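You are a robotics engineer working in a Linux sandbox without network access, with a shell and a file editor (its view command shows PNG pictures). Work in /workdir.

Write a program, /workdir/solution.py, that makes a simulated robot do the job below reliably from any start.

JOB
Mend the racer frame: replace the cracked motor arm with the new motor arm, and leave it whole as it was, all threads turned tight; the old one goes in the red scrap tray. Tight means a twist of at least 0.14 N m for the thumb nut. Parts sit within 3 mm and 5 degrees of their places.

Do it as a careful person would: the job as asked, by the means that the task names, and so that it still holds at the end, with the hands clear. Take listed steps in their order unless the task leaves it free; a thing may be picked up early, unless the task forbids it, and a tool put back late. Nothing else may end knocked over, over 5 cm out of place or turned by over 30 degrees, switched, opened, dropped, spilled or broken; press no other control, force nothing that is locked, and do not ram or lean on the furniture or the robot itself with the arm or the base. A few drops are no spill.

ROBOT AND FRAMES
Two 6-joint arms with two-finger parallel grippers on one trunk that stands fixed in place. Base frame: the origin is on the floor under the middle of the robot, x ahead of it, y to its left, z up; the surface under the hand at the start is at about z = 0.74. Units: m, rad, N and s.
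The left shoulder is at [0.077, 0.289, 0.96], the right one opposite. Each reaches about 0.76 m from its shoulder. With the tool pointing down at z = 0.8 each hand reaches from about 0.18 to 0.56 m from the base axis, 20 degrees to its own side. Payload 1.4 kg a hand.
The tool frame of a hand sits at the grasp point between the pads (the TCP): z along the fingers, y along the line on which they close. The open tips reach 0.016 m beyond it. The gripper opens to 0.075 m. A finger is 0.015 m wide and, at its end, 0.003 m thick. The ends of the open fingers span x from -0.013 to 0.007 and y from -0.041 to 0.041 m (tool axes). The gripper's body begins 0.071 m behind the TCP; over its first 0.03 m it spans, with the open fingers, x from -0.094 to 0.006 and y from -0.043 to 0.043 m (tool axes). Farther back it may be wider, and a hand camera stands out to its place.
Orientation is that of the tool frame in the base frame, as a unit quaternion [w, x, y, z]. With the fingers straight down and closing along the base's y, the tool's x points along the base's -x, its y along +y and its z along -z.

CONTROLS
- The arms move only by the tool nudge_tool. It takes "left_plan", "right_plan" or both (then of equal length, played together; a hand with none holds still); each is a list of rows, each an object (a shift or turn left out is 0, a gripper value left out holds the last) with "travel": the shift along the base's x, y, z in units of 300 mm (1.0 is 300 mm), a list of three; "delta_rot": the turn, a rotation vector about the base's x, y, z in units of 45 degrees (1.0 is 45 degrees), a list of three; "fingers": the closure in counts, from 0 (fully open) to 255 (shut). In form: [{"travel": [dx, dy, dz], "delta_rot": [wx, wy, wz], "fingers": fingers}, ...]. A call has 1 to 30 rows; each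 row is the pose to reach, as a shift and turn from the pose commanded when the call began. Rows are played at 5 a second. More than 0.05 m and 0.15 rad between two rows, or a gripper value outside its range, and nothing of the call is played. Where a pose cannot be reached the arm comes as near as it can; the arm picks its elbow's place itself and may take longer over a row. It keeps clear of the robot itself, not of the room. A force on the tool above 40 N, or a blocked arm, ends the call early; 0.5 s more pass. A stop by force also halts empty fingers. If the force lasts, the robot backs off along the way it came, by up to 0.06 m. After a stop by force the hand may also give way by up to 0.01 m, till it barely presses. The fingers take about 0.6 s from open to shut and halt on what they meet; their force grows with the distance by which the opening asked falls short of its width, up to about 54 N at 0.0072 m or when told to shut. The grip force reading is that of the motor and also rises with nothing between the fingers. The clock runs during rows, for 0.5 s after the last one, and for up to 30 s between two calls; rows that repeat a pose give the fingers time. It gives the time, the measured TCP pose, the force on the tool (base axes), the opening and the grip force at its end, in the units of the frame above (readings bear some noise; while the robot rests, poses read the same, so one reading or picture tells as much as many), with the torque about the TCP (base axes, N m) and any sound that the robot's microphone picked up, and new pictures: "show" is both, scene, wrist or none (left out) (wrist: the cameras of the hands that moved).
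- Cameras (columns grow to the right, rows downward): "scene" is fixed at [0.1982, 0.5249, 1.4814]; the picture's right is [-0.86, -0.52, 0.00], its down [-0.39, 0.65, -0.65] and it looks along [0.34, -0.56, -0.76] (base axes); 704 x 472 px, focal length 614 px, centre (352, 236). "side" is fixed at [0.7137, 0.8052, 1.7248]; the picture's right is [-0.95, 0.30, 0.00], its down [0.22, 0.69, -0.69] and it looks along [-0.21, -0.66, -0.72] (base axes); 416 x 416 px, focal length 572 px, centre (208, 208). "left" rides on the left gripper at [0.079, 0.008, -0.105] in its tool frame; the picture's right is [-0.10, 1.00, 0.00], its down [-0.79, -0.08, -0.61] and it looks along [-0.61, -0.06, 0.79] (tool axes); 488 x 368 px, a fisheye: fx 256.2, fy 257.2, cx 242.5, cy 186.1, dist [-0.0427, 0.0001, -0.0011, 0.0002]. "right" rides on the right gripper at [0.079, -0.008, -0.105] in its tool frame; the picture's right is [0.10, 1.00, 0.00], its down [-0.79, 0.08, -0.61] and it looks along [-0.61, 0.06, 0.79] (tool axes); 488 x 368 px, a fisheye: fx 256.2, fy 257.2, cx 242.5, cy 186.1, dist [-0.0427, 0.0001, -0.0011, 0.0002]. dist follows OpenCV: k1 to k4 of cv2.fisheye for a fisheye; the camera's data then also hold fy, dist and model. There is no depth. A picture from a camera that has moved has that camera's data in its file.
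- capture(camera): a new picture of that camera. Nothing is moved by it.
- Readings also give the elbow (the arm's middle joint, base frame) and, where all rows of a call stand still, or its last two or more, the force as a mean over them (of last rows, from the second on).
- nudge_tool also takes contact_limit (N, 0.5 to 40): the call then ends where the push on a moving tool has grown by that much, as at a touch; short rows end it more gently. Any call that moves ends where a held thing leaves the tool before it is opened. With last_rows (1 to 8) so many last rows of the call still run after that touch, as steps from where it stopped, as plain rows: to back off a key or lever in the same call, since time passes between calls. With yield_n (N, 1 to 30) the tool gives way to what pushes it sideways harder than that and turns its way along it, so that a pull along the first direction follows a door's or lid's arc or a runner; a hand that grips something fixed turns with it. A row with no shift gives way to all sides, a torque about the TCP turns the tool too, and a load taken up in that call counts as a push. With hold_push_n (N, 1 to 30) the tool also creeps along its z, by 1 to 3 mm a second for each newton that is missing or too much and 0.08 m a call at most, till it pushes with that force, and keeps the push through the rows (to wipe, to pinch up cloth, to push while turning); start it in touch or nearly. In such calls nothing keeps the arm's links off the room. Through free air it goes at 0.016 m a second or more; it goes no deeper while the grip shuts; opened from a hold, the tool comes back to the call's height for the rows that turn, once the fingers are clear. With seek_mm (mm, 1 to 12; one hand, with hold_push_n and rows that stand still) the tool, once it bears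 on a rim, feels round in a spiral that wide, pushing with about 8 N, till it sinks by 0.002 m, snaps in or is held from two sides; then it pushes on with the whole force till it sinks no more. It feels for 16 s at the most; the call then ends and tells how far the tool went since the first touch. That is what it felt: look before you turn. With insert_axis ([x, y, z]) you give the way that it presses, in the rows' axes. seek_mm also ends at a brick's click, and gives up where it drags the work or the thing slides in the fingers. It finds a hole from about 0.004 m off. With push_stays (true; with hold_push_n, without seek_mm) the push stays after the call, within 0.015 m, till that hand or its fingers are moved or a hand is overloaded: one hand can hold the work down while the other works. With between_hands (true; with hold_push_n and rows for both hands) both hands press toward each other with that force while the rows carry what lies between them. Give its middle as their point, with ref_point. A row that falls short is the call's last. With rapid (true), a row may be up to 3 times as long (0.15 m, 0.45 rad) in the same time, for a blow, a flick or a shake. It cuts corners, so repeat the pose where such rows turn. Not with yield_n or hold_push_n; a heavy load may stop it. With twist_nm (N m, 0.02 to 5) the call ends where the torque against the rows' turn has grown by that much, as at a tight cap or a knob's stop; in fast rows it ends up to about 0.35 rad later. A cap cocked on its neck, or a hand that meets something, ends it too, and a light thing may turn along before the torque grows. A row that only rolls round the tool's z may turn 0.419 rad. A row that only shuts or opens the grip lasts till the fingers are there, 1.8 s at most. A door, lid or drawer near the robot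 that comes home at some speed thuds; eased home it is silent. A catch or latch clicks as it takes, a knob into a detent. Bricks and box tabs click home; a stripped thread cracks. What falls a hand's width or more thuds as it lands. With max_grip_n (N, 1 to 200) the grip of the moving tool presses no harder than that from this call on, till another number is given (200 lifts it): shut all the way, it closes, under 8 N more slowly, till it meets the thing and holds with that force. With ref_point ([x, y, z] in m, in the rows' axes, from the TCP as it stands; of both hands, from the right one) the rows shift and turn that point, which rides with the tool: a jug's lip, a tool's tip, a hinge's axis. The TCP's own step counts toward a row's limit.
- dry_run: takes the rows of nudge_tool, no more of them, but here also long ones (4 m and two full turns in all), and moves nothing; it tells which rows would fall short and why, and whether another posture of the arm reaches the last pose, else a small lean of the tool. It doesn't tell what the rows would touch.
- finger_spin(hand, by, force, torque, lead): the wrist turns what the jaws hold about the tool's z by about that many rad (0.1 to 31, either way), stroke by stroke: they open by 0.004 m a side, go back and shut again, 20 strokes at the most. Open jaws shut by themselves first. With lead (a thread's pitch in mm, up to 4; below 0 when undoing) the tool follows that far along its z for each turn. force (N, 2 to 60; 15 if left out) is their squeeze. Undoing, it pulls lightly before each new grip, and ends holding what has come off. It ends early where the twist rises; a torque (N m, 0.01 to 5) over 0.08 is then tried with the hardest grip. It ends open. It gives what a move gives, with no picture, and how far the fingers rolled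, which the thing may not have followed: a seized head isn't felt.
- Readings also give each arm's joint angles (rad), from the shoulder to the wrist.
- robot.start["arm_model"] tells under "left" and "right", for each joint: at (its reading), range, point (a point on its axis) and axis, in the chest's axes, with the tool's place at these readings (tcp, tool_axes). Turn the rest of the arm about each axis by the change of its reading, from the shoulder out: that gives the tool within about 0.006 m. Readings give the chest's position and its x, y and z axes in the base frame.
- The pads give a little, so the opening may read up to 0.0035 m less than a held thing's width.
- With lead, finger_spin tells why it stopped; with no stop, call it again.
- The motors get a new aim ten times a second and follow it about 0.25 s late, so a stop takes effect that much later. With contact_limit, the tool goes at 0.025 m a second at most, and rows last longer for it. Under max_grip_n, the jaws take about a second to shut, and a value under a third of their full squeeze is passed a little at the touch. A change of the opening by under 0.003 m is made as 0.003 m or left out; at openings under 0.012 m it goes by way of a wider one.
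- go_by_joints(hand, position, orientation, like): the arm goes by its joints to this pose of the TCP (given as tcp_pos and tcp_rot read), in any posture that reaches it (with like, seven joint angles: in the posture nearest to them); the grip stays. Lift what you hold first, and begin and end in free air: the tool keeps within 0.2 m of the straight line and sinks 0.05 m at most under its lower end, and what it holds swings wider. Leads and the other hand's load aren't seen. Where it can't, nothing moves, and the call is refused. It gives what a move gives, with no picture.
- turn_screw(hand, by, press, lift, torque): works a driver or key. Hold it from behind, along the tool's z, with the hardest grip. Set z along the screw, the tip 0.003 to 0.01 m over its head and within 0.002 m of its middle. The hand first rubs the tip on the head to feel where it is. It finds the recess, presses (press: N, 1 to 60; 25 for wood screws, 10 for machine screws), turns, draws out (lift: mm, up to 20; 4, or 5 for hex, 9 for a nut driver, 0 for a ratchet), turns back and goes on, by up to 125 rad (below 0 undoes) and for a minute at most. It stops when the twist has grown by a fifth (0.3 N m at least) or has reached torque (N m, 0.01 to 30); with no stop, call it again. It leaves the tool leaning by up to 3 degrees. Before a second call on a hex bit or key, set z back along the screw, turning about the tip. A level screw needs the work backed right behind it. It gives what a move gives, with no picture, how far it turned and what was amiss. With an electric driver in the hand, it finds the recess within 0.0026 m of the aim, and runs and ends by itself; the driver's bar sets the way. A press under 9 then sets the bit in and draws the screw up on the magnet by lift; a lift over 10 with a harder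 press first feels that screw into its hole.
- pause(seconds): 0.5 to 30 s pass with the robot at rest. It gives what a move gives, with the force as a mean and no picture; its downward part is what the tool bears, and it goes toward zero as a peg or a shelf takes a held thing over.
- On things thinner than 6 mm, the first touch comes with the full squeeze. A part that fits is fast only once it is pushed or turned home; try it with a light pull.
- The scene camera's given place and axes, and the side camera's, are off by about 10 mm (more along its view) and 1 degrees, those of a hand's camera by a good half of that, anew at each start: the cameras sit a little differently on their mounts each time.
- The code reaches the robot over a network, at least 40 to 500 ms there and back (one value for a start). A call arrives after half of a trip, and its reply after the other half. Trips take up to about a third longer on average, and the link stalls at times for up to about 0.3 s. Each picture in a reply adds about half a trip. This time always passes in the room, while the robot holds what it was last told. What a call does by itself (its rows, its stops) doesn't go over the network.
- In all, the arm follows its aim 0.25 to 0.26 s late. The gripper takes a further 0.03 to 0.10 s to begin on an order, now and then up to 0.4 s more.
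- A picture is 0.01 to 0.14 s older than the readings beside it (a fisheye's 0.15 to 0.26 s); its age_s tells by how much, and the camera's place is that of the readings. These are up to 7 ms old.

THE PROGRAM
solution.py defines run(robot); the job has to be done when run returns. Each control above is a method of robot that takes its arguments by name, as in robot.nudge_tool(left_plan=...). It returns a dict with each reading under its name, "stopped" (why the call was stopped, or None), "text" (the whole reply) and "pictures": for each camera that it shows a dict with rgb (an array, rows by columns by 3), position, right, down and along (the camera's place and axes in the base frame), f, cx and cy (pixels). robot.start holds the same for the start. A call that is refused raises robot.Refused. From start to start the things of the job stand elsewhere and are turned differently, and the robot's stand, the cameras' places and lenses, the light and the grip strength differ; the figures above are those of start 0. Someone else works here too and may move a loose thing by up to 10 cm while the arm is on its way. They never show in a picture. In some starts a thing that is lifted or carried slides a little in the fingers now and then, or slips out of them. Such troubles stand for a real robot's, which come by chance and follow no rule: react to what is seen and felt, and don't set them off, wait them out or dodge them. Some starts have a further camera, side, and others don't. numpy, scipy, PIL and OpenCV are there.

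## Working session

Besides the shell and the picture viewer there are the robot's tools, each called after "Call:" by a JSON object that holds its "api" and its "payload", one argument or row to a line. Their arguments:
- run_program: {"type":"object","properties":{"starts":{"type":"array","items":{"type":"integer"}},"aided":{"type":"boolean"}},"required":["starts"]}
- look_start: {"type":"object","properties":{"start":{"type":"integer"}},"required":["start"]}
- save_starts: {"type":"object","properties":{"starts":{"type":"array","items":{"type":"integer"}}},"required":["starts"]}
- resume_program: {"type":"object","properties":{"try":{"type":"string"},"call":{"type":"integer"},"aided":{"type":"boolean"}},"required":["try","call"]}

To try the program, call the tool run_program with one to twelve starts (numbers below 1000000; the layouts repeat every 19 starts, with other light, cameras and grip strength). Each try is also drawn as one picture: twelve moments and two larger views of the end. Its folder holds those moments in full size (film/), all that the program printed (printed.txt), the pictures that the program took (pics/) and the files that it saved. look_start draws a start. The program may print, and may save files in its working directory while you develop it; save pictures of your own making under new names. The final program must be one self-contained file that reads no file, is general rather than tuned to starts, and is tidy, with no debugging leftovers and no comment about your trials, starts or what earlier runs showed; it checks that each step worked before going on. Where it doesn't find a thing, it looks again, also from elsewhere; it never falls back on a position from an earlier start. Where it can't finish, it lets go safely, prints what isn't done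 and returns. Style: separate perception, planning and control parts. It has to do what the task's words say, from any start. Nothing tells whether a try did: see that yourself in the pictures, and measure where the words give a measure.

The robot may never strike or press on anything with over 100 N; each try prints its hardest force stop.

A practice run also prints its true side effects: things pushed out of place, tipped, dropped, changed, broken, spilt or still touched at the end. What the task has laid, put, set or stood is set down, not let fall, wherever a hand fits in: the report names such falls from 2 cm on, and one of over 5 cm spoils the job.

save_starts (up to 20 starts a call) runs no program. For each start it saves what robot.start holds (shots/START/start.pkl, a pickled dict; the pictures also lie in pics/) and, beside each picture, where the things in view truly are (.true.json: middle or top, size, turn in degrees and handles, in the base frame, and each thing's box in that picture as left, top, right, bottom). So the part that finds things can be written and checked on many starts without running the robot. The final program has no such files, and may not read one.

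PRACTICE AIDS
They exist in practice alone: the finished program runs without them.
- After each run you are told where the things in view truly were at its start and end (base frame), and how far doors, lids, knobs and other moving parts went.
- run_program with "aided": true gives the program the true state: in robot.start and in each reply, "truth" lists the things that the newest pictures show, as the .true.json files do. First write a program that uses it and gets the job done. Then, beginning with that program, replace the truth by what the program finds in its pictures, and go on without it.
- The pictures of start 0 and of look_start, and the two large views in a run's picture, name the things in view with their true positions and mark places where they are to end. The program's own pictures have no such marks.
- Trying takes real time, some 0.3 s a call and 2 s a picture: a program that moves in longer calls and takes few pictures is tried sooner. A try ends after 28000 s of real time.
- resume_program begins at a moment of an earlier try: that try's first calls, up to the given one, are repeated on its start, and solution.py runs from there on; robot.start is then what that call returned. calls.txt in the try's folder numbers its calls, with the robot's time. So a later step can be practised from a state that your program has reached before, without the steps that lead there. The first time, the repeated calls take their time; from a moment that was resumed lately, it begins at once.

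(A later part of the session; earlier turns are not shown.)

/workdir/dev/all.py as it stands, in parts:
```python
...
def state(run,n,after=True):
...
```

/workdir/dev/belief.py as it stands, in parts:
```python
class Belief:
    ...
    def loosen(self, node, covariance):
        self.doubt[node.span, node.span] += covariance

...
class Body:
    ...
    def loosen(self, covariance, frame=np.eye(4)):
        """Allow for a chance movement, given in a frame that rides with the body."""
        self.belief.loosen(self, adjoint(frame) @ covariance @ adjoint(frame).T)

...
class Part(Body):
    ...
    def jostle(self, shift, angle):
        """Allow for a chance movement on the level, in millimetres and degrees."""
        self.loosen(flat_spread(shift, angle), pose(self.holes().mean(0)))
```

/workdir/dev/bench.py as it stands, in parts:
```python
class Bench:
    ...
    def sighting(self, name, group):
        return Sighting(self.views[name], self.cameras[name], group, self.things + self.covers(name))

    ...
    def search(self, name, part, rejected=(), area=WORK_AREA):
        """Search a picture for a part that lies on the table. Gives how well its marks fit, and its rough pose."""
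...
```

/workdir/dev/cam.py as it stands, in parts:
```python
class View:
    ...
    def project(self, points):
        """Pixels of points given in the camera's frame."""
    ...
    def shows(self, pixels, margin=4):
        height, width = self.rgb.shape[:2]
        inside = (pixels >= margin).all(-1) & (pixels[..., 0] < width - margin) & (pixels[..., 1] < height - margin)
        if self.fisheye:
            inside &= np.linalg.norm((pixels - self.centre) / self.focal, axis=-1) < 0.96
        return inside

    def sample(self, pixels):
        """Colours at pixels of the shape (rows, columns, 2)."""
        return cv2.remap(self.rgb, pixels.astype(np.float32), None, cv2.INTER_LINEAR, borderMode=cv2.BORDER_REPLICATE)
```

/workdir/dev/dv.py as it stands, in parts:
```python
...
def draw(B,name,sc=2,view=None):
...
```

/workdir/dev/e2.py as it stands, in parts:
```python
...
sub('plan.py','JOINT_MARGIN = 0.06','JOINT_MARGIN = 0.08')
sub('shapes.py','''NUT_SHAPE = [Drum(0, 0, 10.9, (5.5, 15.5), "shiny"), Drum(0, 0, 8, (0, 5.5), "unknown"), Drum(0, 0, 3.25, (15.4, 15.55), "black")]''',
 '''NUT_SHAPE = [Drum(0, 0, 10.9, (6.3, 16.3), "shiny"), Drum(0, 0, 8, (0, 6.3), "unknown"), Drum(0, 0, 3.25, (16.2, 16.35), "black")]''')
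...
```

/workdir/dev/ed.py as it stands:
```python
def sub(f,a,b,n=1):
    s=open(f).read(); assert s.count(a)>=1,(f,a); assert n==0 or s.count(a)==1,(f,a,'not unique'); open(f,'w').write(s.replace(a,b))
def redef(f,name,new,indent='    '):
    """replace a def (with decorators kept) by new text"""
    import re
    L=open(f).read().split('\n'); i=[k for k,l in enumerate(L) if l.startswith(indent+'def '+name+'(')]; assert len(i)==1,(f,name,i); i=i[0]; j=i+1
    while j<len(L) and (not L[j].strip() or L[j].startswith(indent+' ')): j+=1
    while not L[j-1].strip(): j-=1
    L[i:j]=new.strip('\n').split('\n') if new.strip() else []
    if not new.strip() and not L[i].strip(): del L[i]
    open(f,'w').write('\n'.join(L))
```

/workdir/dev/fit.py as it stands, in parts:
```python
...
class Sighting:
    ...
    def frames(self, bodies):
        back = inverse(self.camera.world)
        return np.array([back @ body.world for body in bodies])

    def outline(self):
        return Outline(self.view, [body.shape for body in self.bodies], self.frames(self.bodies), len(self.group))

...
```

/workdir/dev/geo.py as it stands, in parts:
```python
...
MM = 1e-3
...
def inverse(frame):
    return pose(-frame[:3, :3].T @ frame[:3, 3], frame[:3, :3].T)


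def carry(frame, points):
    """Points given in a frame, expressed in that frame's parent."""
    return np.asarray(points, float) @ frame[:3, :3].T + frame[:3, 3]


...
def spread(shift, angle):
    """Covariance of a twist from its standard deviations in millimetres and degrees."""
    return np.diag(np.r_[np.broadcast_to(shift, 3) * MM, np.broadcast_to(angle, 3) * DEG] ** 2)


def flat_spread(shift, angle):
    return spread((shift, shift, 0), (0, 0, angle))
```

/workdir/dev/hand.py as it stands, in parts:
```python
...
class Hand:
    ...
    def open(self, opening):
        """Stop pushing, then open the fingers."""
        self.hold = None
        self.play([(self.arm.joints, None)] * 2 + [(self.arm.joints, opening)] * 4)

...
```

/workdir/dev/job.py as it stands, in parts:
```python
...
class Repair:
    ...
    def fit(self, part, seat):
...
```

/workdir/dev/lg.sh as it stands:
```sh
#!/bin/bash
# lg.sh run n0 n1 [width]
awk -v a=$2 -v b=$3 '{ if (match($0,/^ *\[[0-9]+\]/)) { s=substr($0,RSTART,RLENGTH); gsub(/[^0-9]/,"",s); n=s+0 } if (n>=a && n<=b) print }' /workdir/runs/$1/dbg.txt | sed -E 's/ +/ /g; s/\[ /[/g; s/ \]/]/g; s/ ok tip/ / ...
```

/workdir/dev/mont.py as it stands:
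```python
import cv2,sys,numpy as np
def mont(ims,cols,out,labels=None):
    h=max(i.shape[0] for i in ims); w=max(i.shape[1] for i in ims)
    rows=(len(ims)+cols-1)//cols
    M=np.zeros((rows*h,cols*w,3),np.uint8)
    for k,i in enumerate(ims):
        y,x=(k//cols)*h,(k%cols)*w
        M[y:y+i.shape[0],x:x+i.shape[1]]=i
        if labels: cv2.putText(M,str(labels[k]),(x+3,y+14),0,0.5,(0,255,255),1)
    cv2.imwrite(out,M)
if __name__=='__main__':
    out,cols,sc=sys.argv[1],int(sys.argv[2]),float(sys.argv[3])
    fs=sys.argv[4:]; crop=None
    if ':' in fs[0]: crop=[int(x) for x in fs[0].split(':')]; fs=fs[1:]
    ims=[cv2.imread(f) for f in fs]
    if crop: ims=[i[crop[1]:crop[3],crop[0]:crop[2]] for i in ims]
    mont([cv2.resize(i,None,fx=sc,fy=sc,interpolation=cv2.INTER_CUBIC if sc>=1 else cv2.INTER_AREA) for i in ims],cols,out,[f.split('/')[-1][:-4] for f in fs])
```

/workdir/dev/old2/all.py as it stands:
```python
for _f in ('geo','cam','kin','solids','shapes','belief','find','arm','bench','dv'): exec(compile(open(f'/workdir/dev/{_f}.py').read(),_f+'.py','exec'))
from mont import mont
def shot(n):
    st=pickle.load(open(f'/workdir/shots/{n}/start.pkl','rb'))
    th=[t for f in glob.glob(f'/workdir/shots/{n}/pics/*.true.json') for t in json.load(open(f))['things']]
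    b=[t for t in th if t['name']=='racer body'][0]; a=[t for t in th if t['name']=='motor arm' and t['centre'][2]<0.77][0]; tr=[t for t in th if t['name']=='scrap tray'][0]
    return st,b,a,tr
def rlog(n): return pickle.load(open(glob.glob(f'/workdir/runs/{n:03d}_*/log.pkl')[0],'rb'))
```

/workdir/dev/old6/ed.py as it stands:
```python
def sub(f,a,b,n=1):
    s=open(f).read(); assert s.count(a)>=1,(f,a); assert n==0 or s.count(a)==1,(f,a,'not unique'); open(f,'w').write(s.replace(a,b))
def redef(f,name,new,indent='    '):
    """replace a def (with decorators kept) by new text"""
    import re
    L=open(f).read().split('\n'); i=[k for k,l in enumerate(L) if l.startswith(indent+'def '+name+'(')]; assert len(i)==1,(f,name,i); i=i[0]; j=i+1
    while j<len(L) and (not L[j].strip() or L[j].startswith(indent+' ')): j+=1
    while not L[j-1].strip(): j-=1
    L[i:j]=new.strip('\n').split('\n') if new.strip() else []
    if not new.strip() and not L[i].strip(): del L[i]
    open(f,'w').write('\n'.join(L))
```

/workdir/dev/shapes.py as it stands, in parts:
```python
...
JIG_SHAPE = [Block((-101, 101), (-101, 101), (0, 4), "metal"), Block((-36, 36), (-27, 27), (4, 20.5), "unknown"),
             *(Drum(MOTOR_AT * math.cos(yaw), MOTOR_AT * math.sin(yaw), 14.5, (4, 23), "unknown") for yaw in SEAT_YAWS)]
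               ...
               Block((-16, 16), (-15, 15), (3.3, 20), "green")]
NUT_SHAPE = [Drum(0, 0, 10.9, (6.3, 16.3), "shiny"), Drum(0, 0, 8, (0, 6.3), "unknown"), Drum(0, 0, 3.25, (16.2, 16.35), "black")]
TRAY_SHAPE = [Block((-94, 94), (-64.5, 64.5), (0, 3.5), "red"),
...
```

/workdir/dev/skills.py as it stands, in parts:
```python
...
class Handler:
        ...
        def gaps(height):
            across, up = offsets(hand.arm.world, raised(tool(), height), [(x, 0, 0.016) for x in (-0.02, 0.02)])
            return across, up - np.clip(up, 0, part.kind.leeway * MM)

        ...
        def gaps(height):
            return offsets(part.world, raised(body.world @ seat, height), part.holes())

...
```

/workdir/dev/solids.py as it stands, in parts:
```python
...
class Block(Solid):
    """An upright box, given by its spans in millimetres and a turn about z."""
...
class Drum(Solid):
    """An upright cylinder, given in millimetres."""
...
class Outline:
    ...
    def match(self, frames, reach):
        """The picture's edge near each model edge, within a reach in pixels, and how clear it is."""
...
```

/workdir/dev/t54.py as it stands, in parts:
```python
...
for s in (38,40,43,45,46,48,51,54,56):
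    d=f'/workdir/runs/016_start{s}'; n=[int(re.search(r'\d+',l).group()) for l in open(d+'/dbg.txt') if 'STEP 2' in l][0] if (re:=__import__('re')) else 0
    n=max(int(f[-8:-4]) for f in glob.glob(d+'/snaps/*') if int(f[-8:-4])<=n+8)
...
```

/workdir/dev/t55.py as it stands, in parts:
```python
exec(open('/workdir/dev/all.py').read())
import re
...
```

View /workdir/v/s.png

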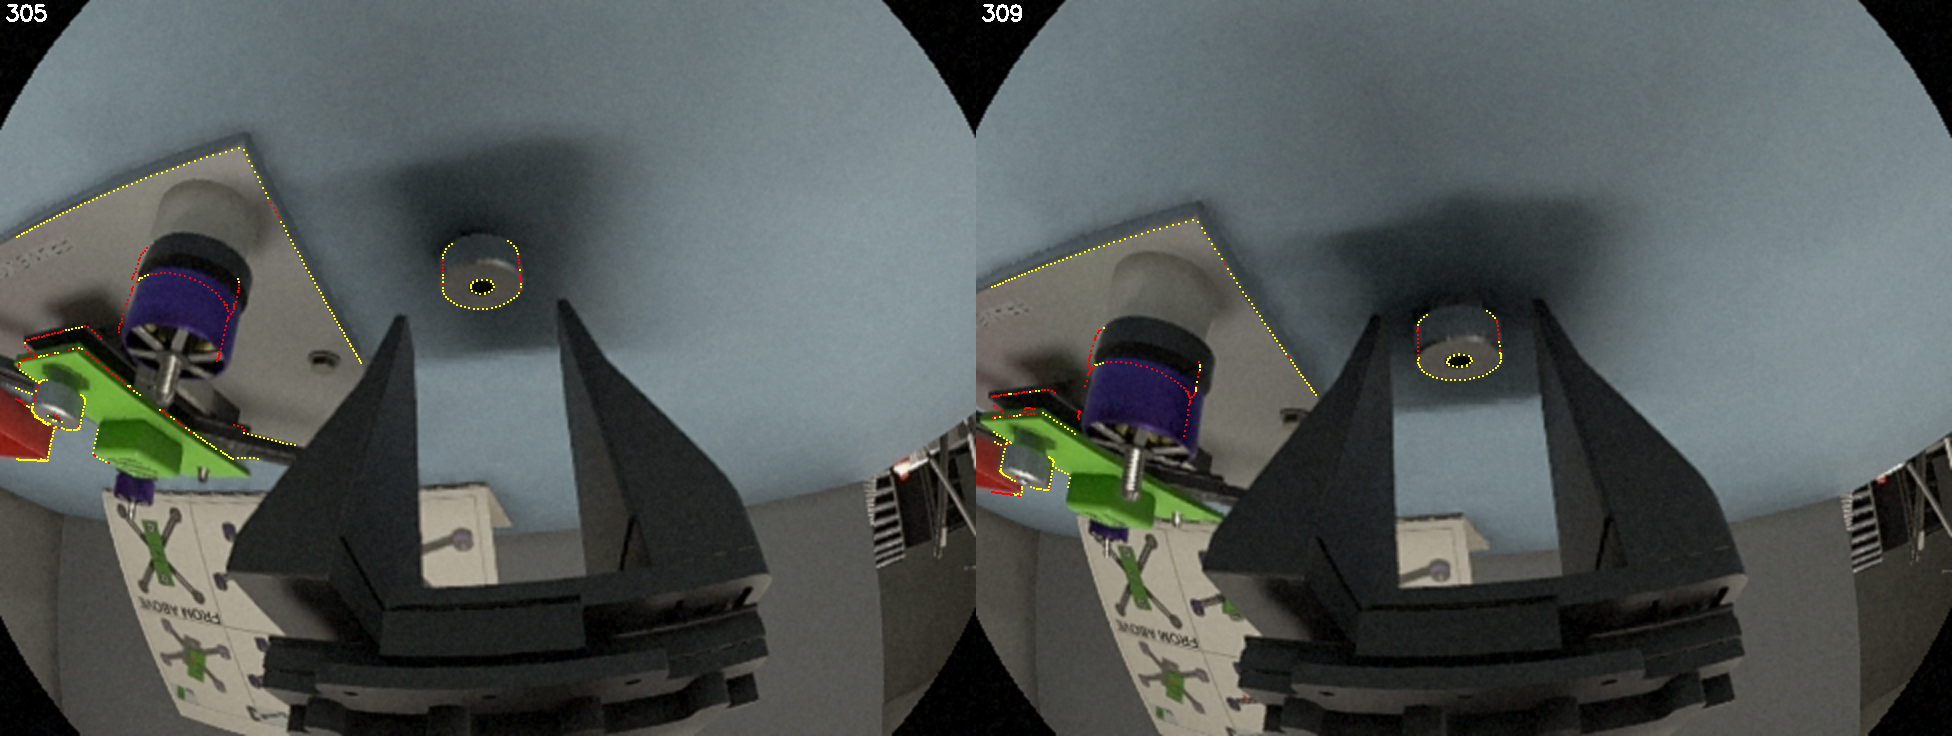

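```bash
cd /workdir/dev; cat > t56.py <<'E'
exec(open('/workdir/dev/all.py').read())
import re
# samples of the look of the jig's near side faces and beyond
ims=[]
for s,n in ((56,303),(56,314),(38,323),(39,2),(43,2),(47,2),(50,2),(45,199),(48,147)):
    n=min((int(f[-8:-4]) for f in glob.glob(f'/workdir/runs/016_start{s}/snaps/*')),key=lambda k:abs(k-n))
    rep,B,name,*_=state(f'016_start{s}',n); sc=3; im=draw(B,name,sc); V=B.views[name]; cam=inverse(B.cameras[name].world)@B.jig.world
    C=np.array([(x,y,2) for x in (-101,101) for y in (-101,101)])*MM; P=carry(cam,C); px=V.project(P); d=np.linalg.norm(P,axis=1)+10*~V.shows(px,15)
    x,y=(px[d.argmin()]*sc).astype(int); h=70*sc; im=cv2.copyMakeBorder(im,h,h,h,h,0)[y:y+2*h,x:x+2*h].copy(); cv2.putText(im,f'{s}:{n}',(5,20),0,0.6,(255,255,255),1); ims.append(im)
cv2.imwrite('/workdir/v/s.png',np.vstack([np.hstack(ims[i:i+3]) for i in range(0,9,3)]))
E
python3 t56.py
```

```text
(no output)
```

View /workdir/v/s.png

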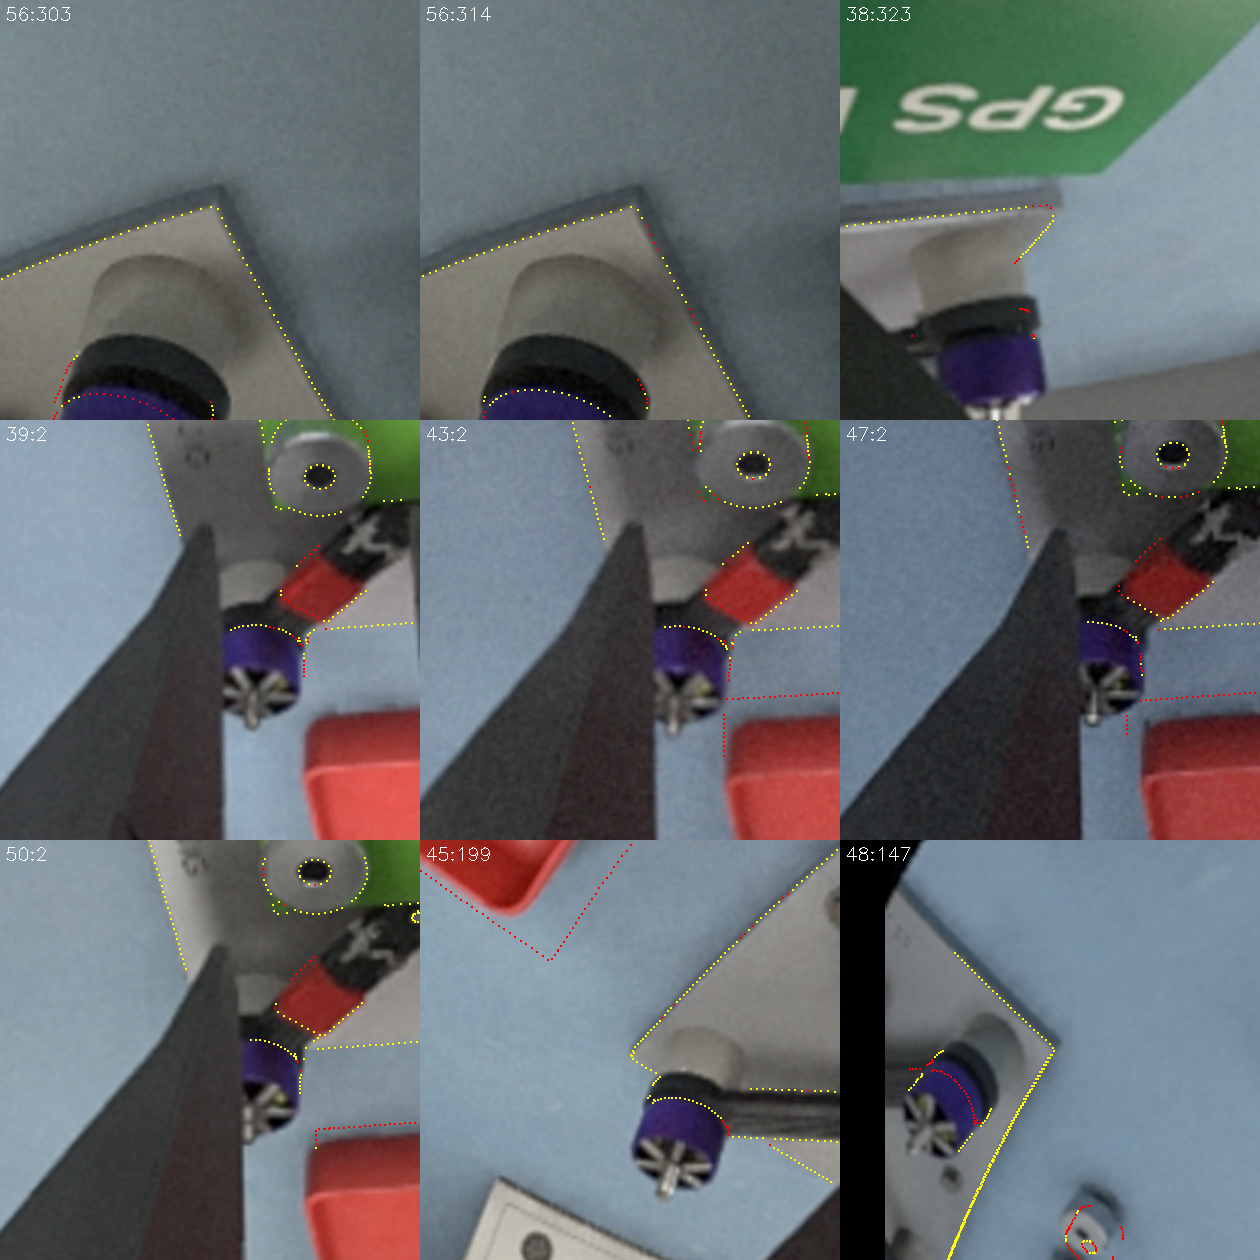

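```bash
cd /workdir/dev; python3 - <<'E'
exec(open('ed.py').read())
sub('shapes.py','''NUT_SHAPE = [Drum(0, 0, 10.9, (6.3, 16.3), "shiny"), Drum(0, 0, 8, (0, 6.3), "unknown"), Drum(0, 0, 3.25, (16.2, 16.35), "black")]''',
'''NUT_SHAPE = [Drum(0, 0, 8, (0, 6.5), "unknown"), Drum(0, 0, 10.9, (6.5, 15.6), "shiny"),
             Drum(0, 0, 10.3, (15.6, 16.2), "shiny"), Drum(0, 0, 2.9, (16.1, 16.25), "black")]''')
E
cat > t57.py <<'E'
exec(open('/workdir/dev/all.py').read())
import re,random
random.seed(1); cases=[]
for s in (38,39,40,43,45,46,47,48,50,51,54,56):
    L=[]
    for l in open(f'/workdir/runs/016_start{s}/dbg.txt'):
        m=re.search(r'^\[(\d+)\] ok  tip \[\s*(\S+)\s+(\S+)\s+(\S+).* racer (\d+)/(\d+)',l)
        if m and int(m.group(6))>250 and (float(m.group(4))>60 or float(m.group(4))<30): L.append(int(m.group(1)))
    cases+=[(s,n) for n in random.sample(L,3)]
def jig(h,z0,z1): return [Block((-h,h),(-h,h),(z0,z1),"metal")]+JIG_SHAPE[1:]
V={'old':jig(101,0,4)}
for h,z in ((100,4),(100.5,4),(101,4),(100,3),(100,5),(99.5,4),(100.5,3)): V[h,z]=jig(h,z-0.1,z)
res={}
for s,n in cases:
    for v,shape in V.items():
        rep,B,name,t,_,_=state(f'016_start{s}',n); B.jig.shape=shape; A=B.arms[name]
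        B.belief.loosen(A.camera,spread(3,1)); B.body.loosen(flat_spread(0.5,0.5))
        for p in B.fitted:
            if p.parent is B.body: p.jostle(0.2,0.3)
        S=B.sighting(name,B.racer); S.fit(np.zeros(len(B.belief.doubt)),(6,4,2.5,1.5,1.5))
        ol=S.outline(); fr=S.frames(S.group); f,cl=ol.match(fr,1.5); g=ol.gaps(fr,f)[0]; ok=(abs(g)<1)&(cl>.3); j=ol.owner==1
        res.setdefault(v,[]).append((ok[j].mean(),ok[~j].mean(),np.sqrt((g[ok&j]**2).mean()),np.sqrt((g[ok&~j]**2).mean())))
for k,d in res.items(): print(k,np.nanmean(d,0)*100)
E
time python3 t57.py
```

```text
old [94.2 82.1 30.5 39.8]
(100, 4) [93.6 82.1 32.6 40.8]
(100.5, 4) [95.4 83.1 29.6 39.7]
(101, 4) [96.2 84.5 27.9 39.5]
(100, 3) [90.8 80.  36.1 41.7]
(100, 5) [95.2 81.5 28.4 40.5]
(99.5, 4) [91.  79.4 35.8 41.8]
(100.5, 3) [93.2 81.4 33.1 40.6]
real	1m38.206s
user	3m4.679s
sys	0m1.612s
```

```bash
cd /workdir/dev; sed -i 's/for h,z in ((100,4).*): V\[h,z\]/for h,z in ((101,4),(101.5,4),(102,4),(102.5,4),(101,5),(101.5,5),(102,5),(101.5,3)): V[h,z]/' t57.py; time python3 t57.py
```

```text
old [94.2 82.1 30.5 39.8]
(101, 4) [96.2 84.5 27.9 39.5]
(101.5, 4) [96.3 84.5 29.1 40.1]
(102, 4) [95.8 83.4 31.8 41.2]
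(102.5, 4) [94.9 81.4 34.8 42.7]
(101, 5) [95.1 82.5 29.9 40.5]
(101.5, 5) [94.7 81.8 33.4 41.9]
(102, 5) [93.5 80.2 36.2 43.6]
(101.5, 3) [95.9 83.9 28.5 39.9]
real	1m50.475s
user	3m29.061s
sys	0m1.649s
```

```bash
cd /workdir/dev; for s in 38 39 40 43 45 47 50 56; do echo -n "$s: "; grep -h "catch ->\|STEP [78]\|offer ->" ../runs/016_start$s/dbg.txt | sed -E 's/.*STEP ([0-9]).*/|\1/; s/ +catch -> //; s/ +offer -> //' | tr '\n' ' '; echo; done; ./lg.sh 016_start51 165 200 200 | tail -32
```

```text
38: [0.2 2.1] [1.1 1.1] |7 [ 0.2 -0.6] True |8 |8 [2.6 0.2] True 
39: [0.3 0.7] [0.7 1.2] |7 [0.3 1.8] True |8 [1.4 0.8] True 
40: [0.4 0.5] [0.1 0.8] |7 [0.6 2.6] True |8 [ 1.5 -1. ] False [0.5 2.2] False [ 1.3 -1.5] True |8 |8 
43: [1.  1.6] [0.4 0.7] |7 [ 3.1 -0.9] False [0.4 1.5] False [ 1.4 -2.4] True |8 [ 1.4 -0.2] True |8 |8 
45: [1.7 5.8] [ 0.3 -0.4] [0.8 0.7] |7 [0.1 0.7] True |8 [ 0.7 -0.2] True 
47: [1.2 2.6] [0.2 0.9] |7 [0.5 1.9] True |8 [ 0.2 -1.2] True 
50: [0.8 1.1] [0.5 0.8] |7 [ 1.7 -0.9] True |8 [ 0.3 -0.3] True 
56: [1.  5.6] [ 0.9 -0. ] [ 1.4 11.6] [0.5 0.9] |7 [0.4 0.6] True |8 |8 [ 1.6 -0.1] True 
[180] BAD tip [528.9 -148.4 24.5 88.7] w33.9 F[1.1 -0.2 -1.3] !racer 32/43 () !crk 73/135 | crack true [524 -150 21] y-91 t0 err [2.9 -5.2 0.5]
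[180] -- wait
[181]  [528.7 -149.9 25.7 88.6] w33.9 F[2.2 -1.1 -0.3] !racer 31/42 () crk 76/137 | crack true [524 -150 21] y-91 t0 err [4.3 -1.7 0.5]
[181] ==== STEP 5 fitting the new arm
 hold ('left', 180, 20)
[181] -- rest
[182] -- close_in
[183]  [509.3 471.3 78. 115.2] w34.1 F[-4. -0.6 -0.1] !racer 0/0 () new 94/102 | motor true [511 445 17] y-68 t0 err [1.4 6. 0.5]
[184]  [510.5 457.1 20.4 112.5] w34.1 F[0. -0.7 1.3] !racer 0/0 () new 167/177 | motor true [511 445 17] y-68 t0 err [3.1 5. 0.5]
[185]  [515.4 457.9 3.5 112.6] w34.2 F[-1.8 0.7 2.8] !racer 0/0 () new 149/169 | motor true [511 445 17] y-68 t0 err [3.5 4.7 0.5]
[186]  [515.5 457.5 3.5 112.6] w34.1 F[-1.8 0.5 1.4] !racer 0/0 () new 149/170 | motor true [511 445 17] y-68 t0 err [3.6 4.4 0.5]
[187]  [515.6 457.2 3.5 112.3] w34.1 F[-1.2 1.3 2.5] !racer 0/0 () new 146/170 | motor true [511 445 17] y-68 t0 err [3.5 4.3 0.5]
[188]  [515.5 457.2 3.4 112.4] w34.1 F[1. 0.8 4.8] !racer 0/0 () new 142/170 | motor true [511 445 17] y-68 t0 err [3.5 4.2 0.5]
[189]  [515.5 457. 3.4 112.4] w34.1 F[-0.4 0.3 5.2] !racer 0/0 () new 144/170 | motor true [511 445 17] y-68 t0 err [3.5 4.1 0.5]
[190]  [515.5 456.9 3.4 112.4] w34.1 F[0.4 1. 5.3] !racer 0/0 () new 143/170 | motor true [511 445 17] y-68 t0 err [3.5 4. 0.5]
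[191]  [515.5 457. 3.6 113.] w34.1 F[2.7 2.2 8.6] !racer 0/0 () new 148/169 | motor true [511 445 17] y-68 t0 err [3.5 4. 0.5]
[191] SETBACK the fingers did not get around the motor arm
[191] ==== STEP 5 fitting the new arm
 hold ('left', 180, 20)
[191] -- rest
[191] -- close_in
[192]  [508.4 453.9 72.4 111.8] w34.1 F[1.9 -0.4 0.] !racer 0/0 () new 161/168 | motor true [511 445 17] y-68 t0 err [3.2 3.7 0.5]
[193]  [509.5 454.6 18.7 112.2] w34.1 F[-0.7 -0.7 0.4] !racer 0/0 () new 156/175 | motor true [511 445 17] y-68 t0 err [3.7 3.9 0.5]
[194]  [510. 453.4 18.1 112.2] w34.1 F[-2.2 -0.1 0.7] !racer 0/0 () new 156/175 | motor true [511 445 17] y-68 t0 err [4. 4.1 0.5]
[195]  [512.4 454.2 15.5 112.2] w34.1 F[-2.6 -1.1 0.] !racer 0/0 () new 152/173 | motor true [511 445 17] y-68 t0 err [3.9 4.2 0.5]
[196]  [512.3 454.3 3.1 112.3] w34.1 F[-2.6 -0.4 0.7] !racer 0/0 () new 142/168 | motor true [511 445 17] y-68 t0 err [4.1 4.2 0.5]
[197] -- take_hold
[197]  [512.8 454.5 3.2 112.4] w15.0 F[-2.6 -0.5 1.5] new 104/107 new 105/107 !racer 0/0 () held [-47.5 415.5 0.1 -67.5 0.1] | motor true [511 445 17] y-68 t0 err [4. 4.3 0.5]
[198]  [510.5 454. 13.8 112.2] w15.0 F[2. -0.4 -0.7] new 74/107 new 77/106 !racer 0/0 () held [-49.8 415. 10.9 -67.5 0.6] | motor true [509 444 27] y-68 t1 err [3.8 4.9 1.1]
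[198] -- offer
 [199] STOPPED stopped in row 7 (left hand): the held thing left the tool; the commanded pose is now the measured one
 [199] > stopped in row 7 (left hand): the held thing left the tool; the commanded pose is now the measured one
```

```bash
cd /workdir/dev; for s in 38 39 40 45 47 50 56; do echo "$s: "; awk '/STEP 7/{p=1} p' ../runs/016_start$s/dbg.txt | grep -E "STEP|-- tighten| T \[" | awk '/STEP/{printf "\n %s ", $4; t=0} /tighten/{t=1} t&&/ T /{gsub(/[\[\],]/,""); printf "%s ", $5}'; echo;  done; for s in 38 39 47 50 56; do awk '/STEP 9/{p=1} p' ../runs/016_start$s/dbg.txt | grep -o "true \[[^]]*\] y[-0-9]*" | sed -n '1p;$p' | tr '\n' ' '; echo; done
```

```text
38: 

 7 0.03 0.04 0.05 0.04 0.05 0.04 0.07 0.04 0.05 0.08 0.11 0.03 0.08 0.02 0.09 0.02 0.1 0.15 0.19 0.32 
 8 
 8 0.05 0.09 0.05 0.09 0.08 0.07 0.07 0.08 0.06 0.13 0.11 0.12 0.17 0.15 0.2 0.27 0.24 0.08 0.13 0.22 0.23 0.17 0.26 
 9 0.23 0.18 0.32 
 10 
39: 

 7 0.03 0.04 0.05 0.08 0.08 0.1 0.16 0.23 0.28 0.38 
 8 0.07 0.07 0.07 0.08 0.11 0.13 0.13 0.19 0.19 0.25 0.32 
 9 0.21 0.24 0.35 
 10 
40: 

 7 0.03 0.0 0.03 0.06 0.06 0.08 0.16 0.25 0.34 
 8 
 8 
 8 0.02 0.05 0.04 0.06 0.08 0.19 0.11 0.11 0.11 0.11 0.13 0.18 0.11 0.18 0.43 
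 9 0.25 0.4 
 10 
45: 

 7 0.03 0.04 0.06 0.04 0.0 0.08 0.07 0.03 0.01 0.09 0.03 0.03 0.08 0.08 0.08 0.09 0.09 0.16 0.2 0.32 
 8 0.01 0.05 0.03 0.04 0.1 0.02 0.03 0.06 0.07 0.02 0.03 0.03 0.03 0.05 0.09 0.08 0.07 0.06 0.08 0.08 0.06 0.08 0.1 0.13 0.16 0.08 0.11 0.14 0.13 0.14 0.18 0.23 0.24 0.21 0.12 0.17 0.17 0.26 0.12 0.28 0.23 
 9 
 9 0.1 0.23 0.36 
 10 
47: 

 7 0.07 0.01 0.02 0.07 0.07 0.11 0.16 0.2 0.35 
 8 0.09 0.1 0.11 0.15 0.13 0.2 0.21 0.3 0.26 0.12 0.27 0.22 0.17 0.28 
 9 0.15 0.36 
 10 
50: 

 7 0.03 0.05 0.0 0.05 0.02 0.06 0.05 0.06 0.06 0.12 0.12 0.18 0.14 0.2 0.33 
 8 0.08 0.05 0.07 0.05 0.1 0.11 0.09 0.12 0.12 0.15 0.17 0.23 0.25 0.2 0.1 0.35 
 9 0.17 0.22 0.34 
 10 
56: 

 7 0.01 0.02 0.01 0.04 0.02 0.03 0.02 0.05 0.04 0.06 0.03 0.04 0.02 0.03 0.07 0.1 0.09 0.17 0.23 0.3 0.33 
 8 
 8 0.09 0.11 0.14 0.13 0.19 0.19 0.36 
 9 0.36 
 10 
true [478  51  41] y-134 true [478  51  41] y-141 
true [428 151  41] y-127 true [428 151  41] y-131 
true [428 201  41] y-117 true [428 201  41] y-122 
true [428 101  41] y-129 true [428 101  41] y-138 
true [428  51  41] y-143 true [428  51  41] y-146 
```

```bash
cd /workdir/dev; for s in 45 38 47; do echo "$s: "; awk '/STEP 8/{p=1} /STEP 9/{p=0} p' ../runs/016_start$s/dbg.txt | awk '/-- tighten/{q=1} q' | sed -E 's/ +/ /g; s/racer.*\) h/h/' | cut -c1-150 | tail -32; done
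```

```text
45: 
[510] T [-0.08, -0.16, 0.09] F [0.8, -1.7, 1.0] w20.7 g44
[511] T [-0.11, -0.13, 0.08] F [1.2, -1.0, 1.3] w20.7 g45
[512] T [-0.1, -0.15, 0.07] F [0.1, 0.0, 0.8] w20.7 g45
[513] T [-0.05, -0.17, 0.06] F [-3.3, 0.0, -0.1] w20.7 g44
[514] T [0.01, -0.15, 0.08] F [-4.3, 0.9, 0.6] w20.7 g44
[515] T [-0.01, -0.03, 0.08] F [-3.7, 0.7, -0.1] w20.7 g44
[516] T [0.07, 0.14, 0.06] F [-3.8, -0.4, -0.5] w20.7 g45
[517] ok tip [590. 46.4 41.5 14.7] w32.7 F[0.2 0.4 0.2] h 0.19 | thumb true [582 49 41] y-40 t0 err [ 4.8 -3.4 0.2]
[519] T [-0.02, 0.09, 0.08] F [1.1, -1.4, 0.3] w20.8 g44
[520] T [-0.12, -0.14, 0.1] F [0.5, -0.2, 0.8] w20.7 g45
[521] T [-0.09, -0.09, 0.13] F [-0.6, -0.1, 1.7] w20.7 g44
[522] T [-0.04, 0.02, 0.16] F [-1.4, 0.2, 0.8] w20.4 g42
[523] T [-0.02, -0.07, 0.08] F [-3.2, 1.0, -0.1] w20.4 g42
[524] T [0.03, -0.01, 0.11] F [-3.9, 0.9, 0.6] w20.4 g42
[525] T [0.01, -0.04, 0.14] F [-3.9, 0.6, -0.2] w20.4 g41
[526] ok tip [589.5 45.5 42.7 14.8] w33.3 F[-3.2 1.9 -0.2] h 0.16 | thumb true [582 49 41] y-109 t0 err [ 4.8 -3.5 0.2]
[527] ok tip [589.9 45. 39.1 15. ] w33.3 F[-1.3 0.4 -0.3] h 0.13 | thumb true [582 49 41] y-109 t0 err [ 4.7 -3.5 0.1]
[529] T [-0.08, -0.13, 0.13] F [0.8, -2.2, 1.0] w20.8 g43
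[530] T [-0.07, -0.07, 0.14] F [0.0, -1.4, -0.5] w20.7 g43
[531] T [0.02, -0.01, 0.18] F [2.5, -2.3, 0.8] w20.4 g40
[532] T [-0.08, -0.03, 0.23] F [-1.4, 0.6, -1.1] w20.4 g41
[533] T [0.05, 0.0, 0.24] F [-1.7, 0.2, -0.9] w20.5 g42
[534] T [0.05, 0.03, 0.21] F [-0.3, -1.7, -1.2] w20.8 g43
[535] T [0.0, 0.06, 0.12] F [-1.8, -1.0, -1.2] w20.4 g41
[536] ok tip [591.1 46.7 41.3 14.6] w33.4 F[-1.9 1.6 0.2] h 0.11 | thumb true [582 49 41] y-141 t0 err [ 4.7 -3.5 0.1]
[538] T [-0.09, -0.04, 0.17] F [0.9, -2.2, 0.9] w20.8 g45
[539] T [-0.03, -0.04, 0.17] F [2.3, -1.2, 0.3] w20.4 g42
[540] T [0.0, -0.08, 0.26] F [1.3, -1.6, -1.0] w20.6 g44
[541] T [-0.02, 0.01, 0.12] F [-2.1, -0.4, 0.6] w20.6 g43
[542] T [0.05, 0.04, 0.28] F [-2.9, -0.3, -0.1] w20.4 g41
[543] T [0.0, 0.06, 0.23] F [-0.2, -1.0, -0.3] w20.5 g43
[545] ok tip [596.1 36.3 63.4 -52.2] w39.5 F[ 1.2 0.9 -0.3] h 0.07 | thumb true [582 49 41] y-143 t0 err [ 5.3 -3.6 0.1]
38: 
[412] -- tighten
[414] T [-0.02, -0.01, 0.05] F [1.1, -2.2, 0.9] w20.9 g42
[415] T [-0.15, -0.13, 0.09] F [-0.7, -0.5, 0.6] w20.9 g42
[416] T [-0.08, -0.14, 0.05] F [-0.9, -1.1, 1.9] w20.9 g42
[417] T [-0.08, -0.03, 0.09] F [-0.2, -0.9, 0.4] w20.9 g42
[418] T [-0.02, -0.19, 0.08] F [-5.2, 1.6, 0.2] w20.9 g42
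[419] T [-0.05, -0.17, 0.07] F [-3.9, 0.7, 0.8] w20.9 g42
[420] T [-0.05, -0.19, 0.07] F [-5.1, 1.4, 0.9] w20.9 g42
[421] T [-0.08, -0.08, 0.08] F [-4.4, 1.5, 0.0] w20.9 g42
[422] T [0.06, 0.22, 0.06] F [-0.8, -0.6, 1.8] w20.9 g42
[423] ok tip [584.3 47.1 41.4 25.5] w32.8 F[-3.5 2.2 0. ] h -0.07 | thumb true [582 49 41] y-47 t0 err [-0.8 -3.3 -0.1]
[425] T [-0.12, -0.16, 0.13] F [1.4, -0.9, 0.7] w20.3 g41
[426] T [-0.17, -0.08, 0.11] F [2.1, -0.6, 0.1] w20.3 g41
[427] T [-0.11, -0.1, 0.12] F [0.8, -0.3, 1.3] w20.3 g41
[428] T [0.05, 0.03, 0.17] F [0.6, -0.6, 0.2] w20.3 g41
[429] T [-0.06, 0.0, 0.15] F [-2.8, 0.9, 0.2] w20.3 g41
[430] T [-0.03, 0.02, 0.2] F [-3.5, 1.1, 1.5] w20.3 g41
[431] T [0.05, 0.17, 0.27] F [-3.3, 1.7, 1.3] w20.6 g41
[432] T [0.0, 0.14, 0.24] F [-1.6, -0.3, 1.4] w20.9 g43
[433] T [0.04, -0.15, 0.08] F [-3.6, 0.0, -0.3] w20.6 g42
[434] ok tip [583.6 46.4 41.7 24.7] w32.5 F[-3.4 1.9 0. ] h -0.13 | thumb true [582 49 41] y-124 t0 err [-0.8 -3.4 -0.1]
[436] T [0.04, 0.03, 0.13] F [1.9, -1.7, 0.5] w20.6 g41
[437] T [-0.12, -0.11, 0.22] F [4.0, -1.9, -0.3] w20.6 g41
[438] T [-0.01, -0.02, 0.23] F [2.3, -1.5, -0.5] w20.9 g43
[439] T [-0.01, 0.03, 0.17] F [2.6, -2.7, -0.4] w20.3 g40
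[440] T [-0.06, 0.04, 0.26] F [0.0, 0.5, 0.8] w20.6 g42
[442] ok tip [585.4 43.8 60.8 -28.6] w39.7 F[ 0.8 -0.9 -1.2] h -0.19 | thumb true [582 49 41] y-126 t0 err [-0.5 -3.3 -0.2]
47: 
[306] -- tighten
[308] T [0.08, 0.06, 0.09] F [0.7, -0.1, 0.8] w20.5 g42
[309] T [0.07, 0.02, 0.1] F [-0.8, -0.4, -0.8] w20.5 g42
[310] T [0.12, 0.18, 0.11] F [1.1, -1.4, 0.0] w20.5 g42
[311] T [0.04, 0.15, 0.15] F [1.2, -1.4, 0.3] w20.5 g41
[312] T [0.01, 0.16, 0.13] F [-1.1, -0.5, -0.4] w20.5 g41
[313] T [0.0, 0.01, 0.2] F [-0.4, -1.1, 1.7] w20.5 g42
[314] T [0.14, 0.11, 0.21] F [0.6, -0.8, 0.7] w20.5 g42
[315] T [0.01, 0.09, 0.3] F [-3.0, -0.6, -0.1] w20.5 g42
[316] T [0.07, 0.07, 0.26] F [0.9, -2.4, -0.1] w20.8 g43
[317] T [0.01, -0.04, 0.12] F [-0.4, -0.6, 0.8] w20.5 g41
[318] T [0.04, -0.06, 0.27] F [-0.2, -1.3, 1.0] w20.5 g42
[319] T [0.0, -0.07, 0.22] F [-2.3, -0.2, -2.1] w20.8 g43
[320] T [-0.01, -0.01, 0.17] F [-1.7, -1.0, -0.5] w20.3 g40
[321] T [-0.04, -0.04, 0.28] F [-0.9, 0.0, -0.3] w20.7 g42
[323] ok tip [538.6 198. 59.6 -75.3] w38.7 F[ 0.2 -0.5 0.4] h 0.03 | thumb true [532 199 41] y-143 t0 err [ 8.9 -0.6 0. ]
```

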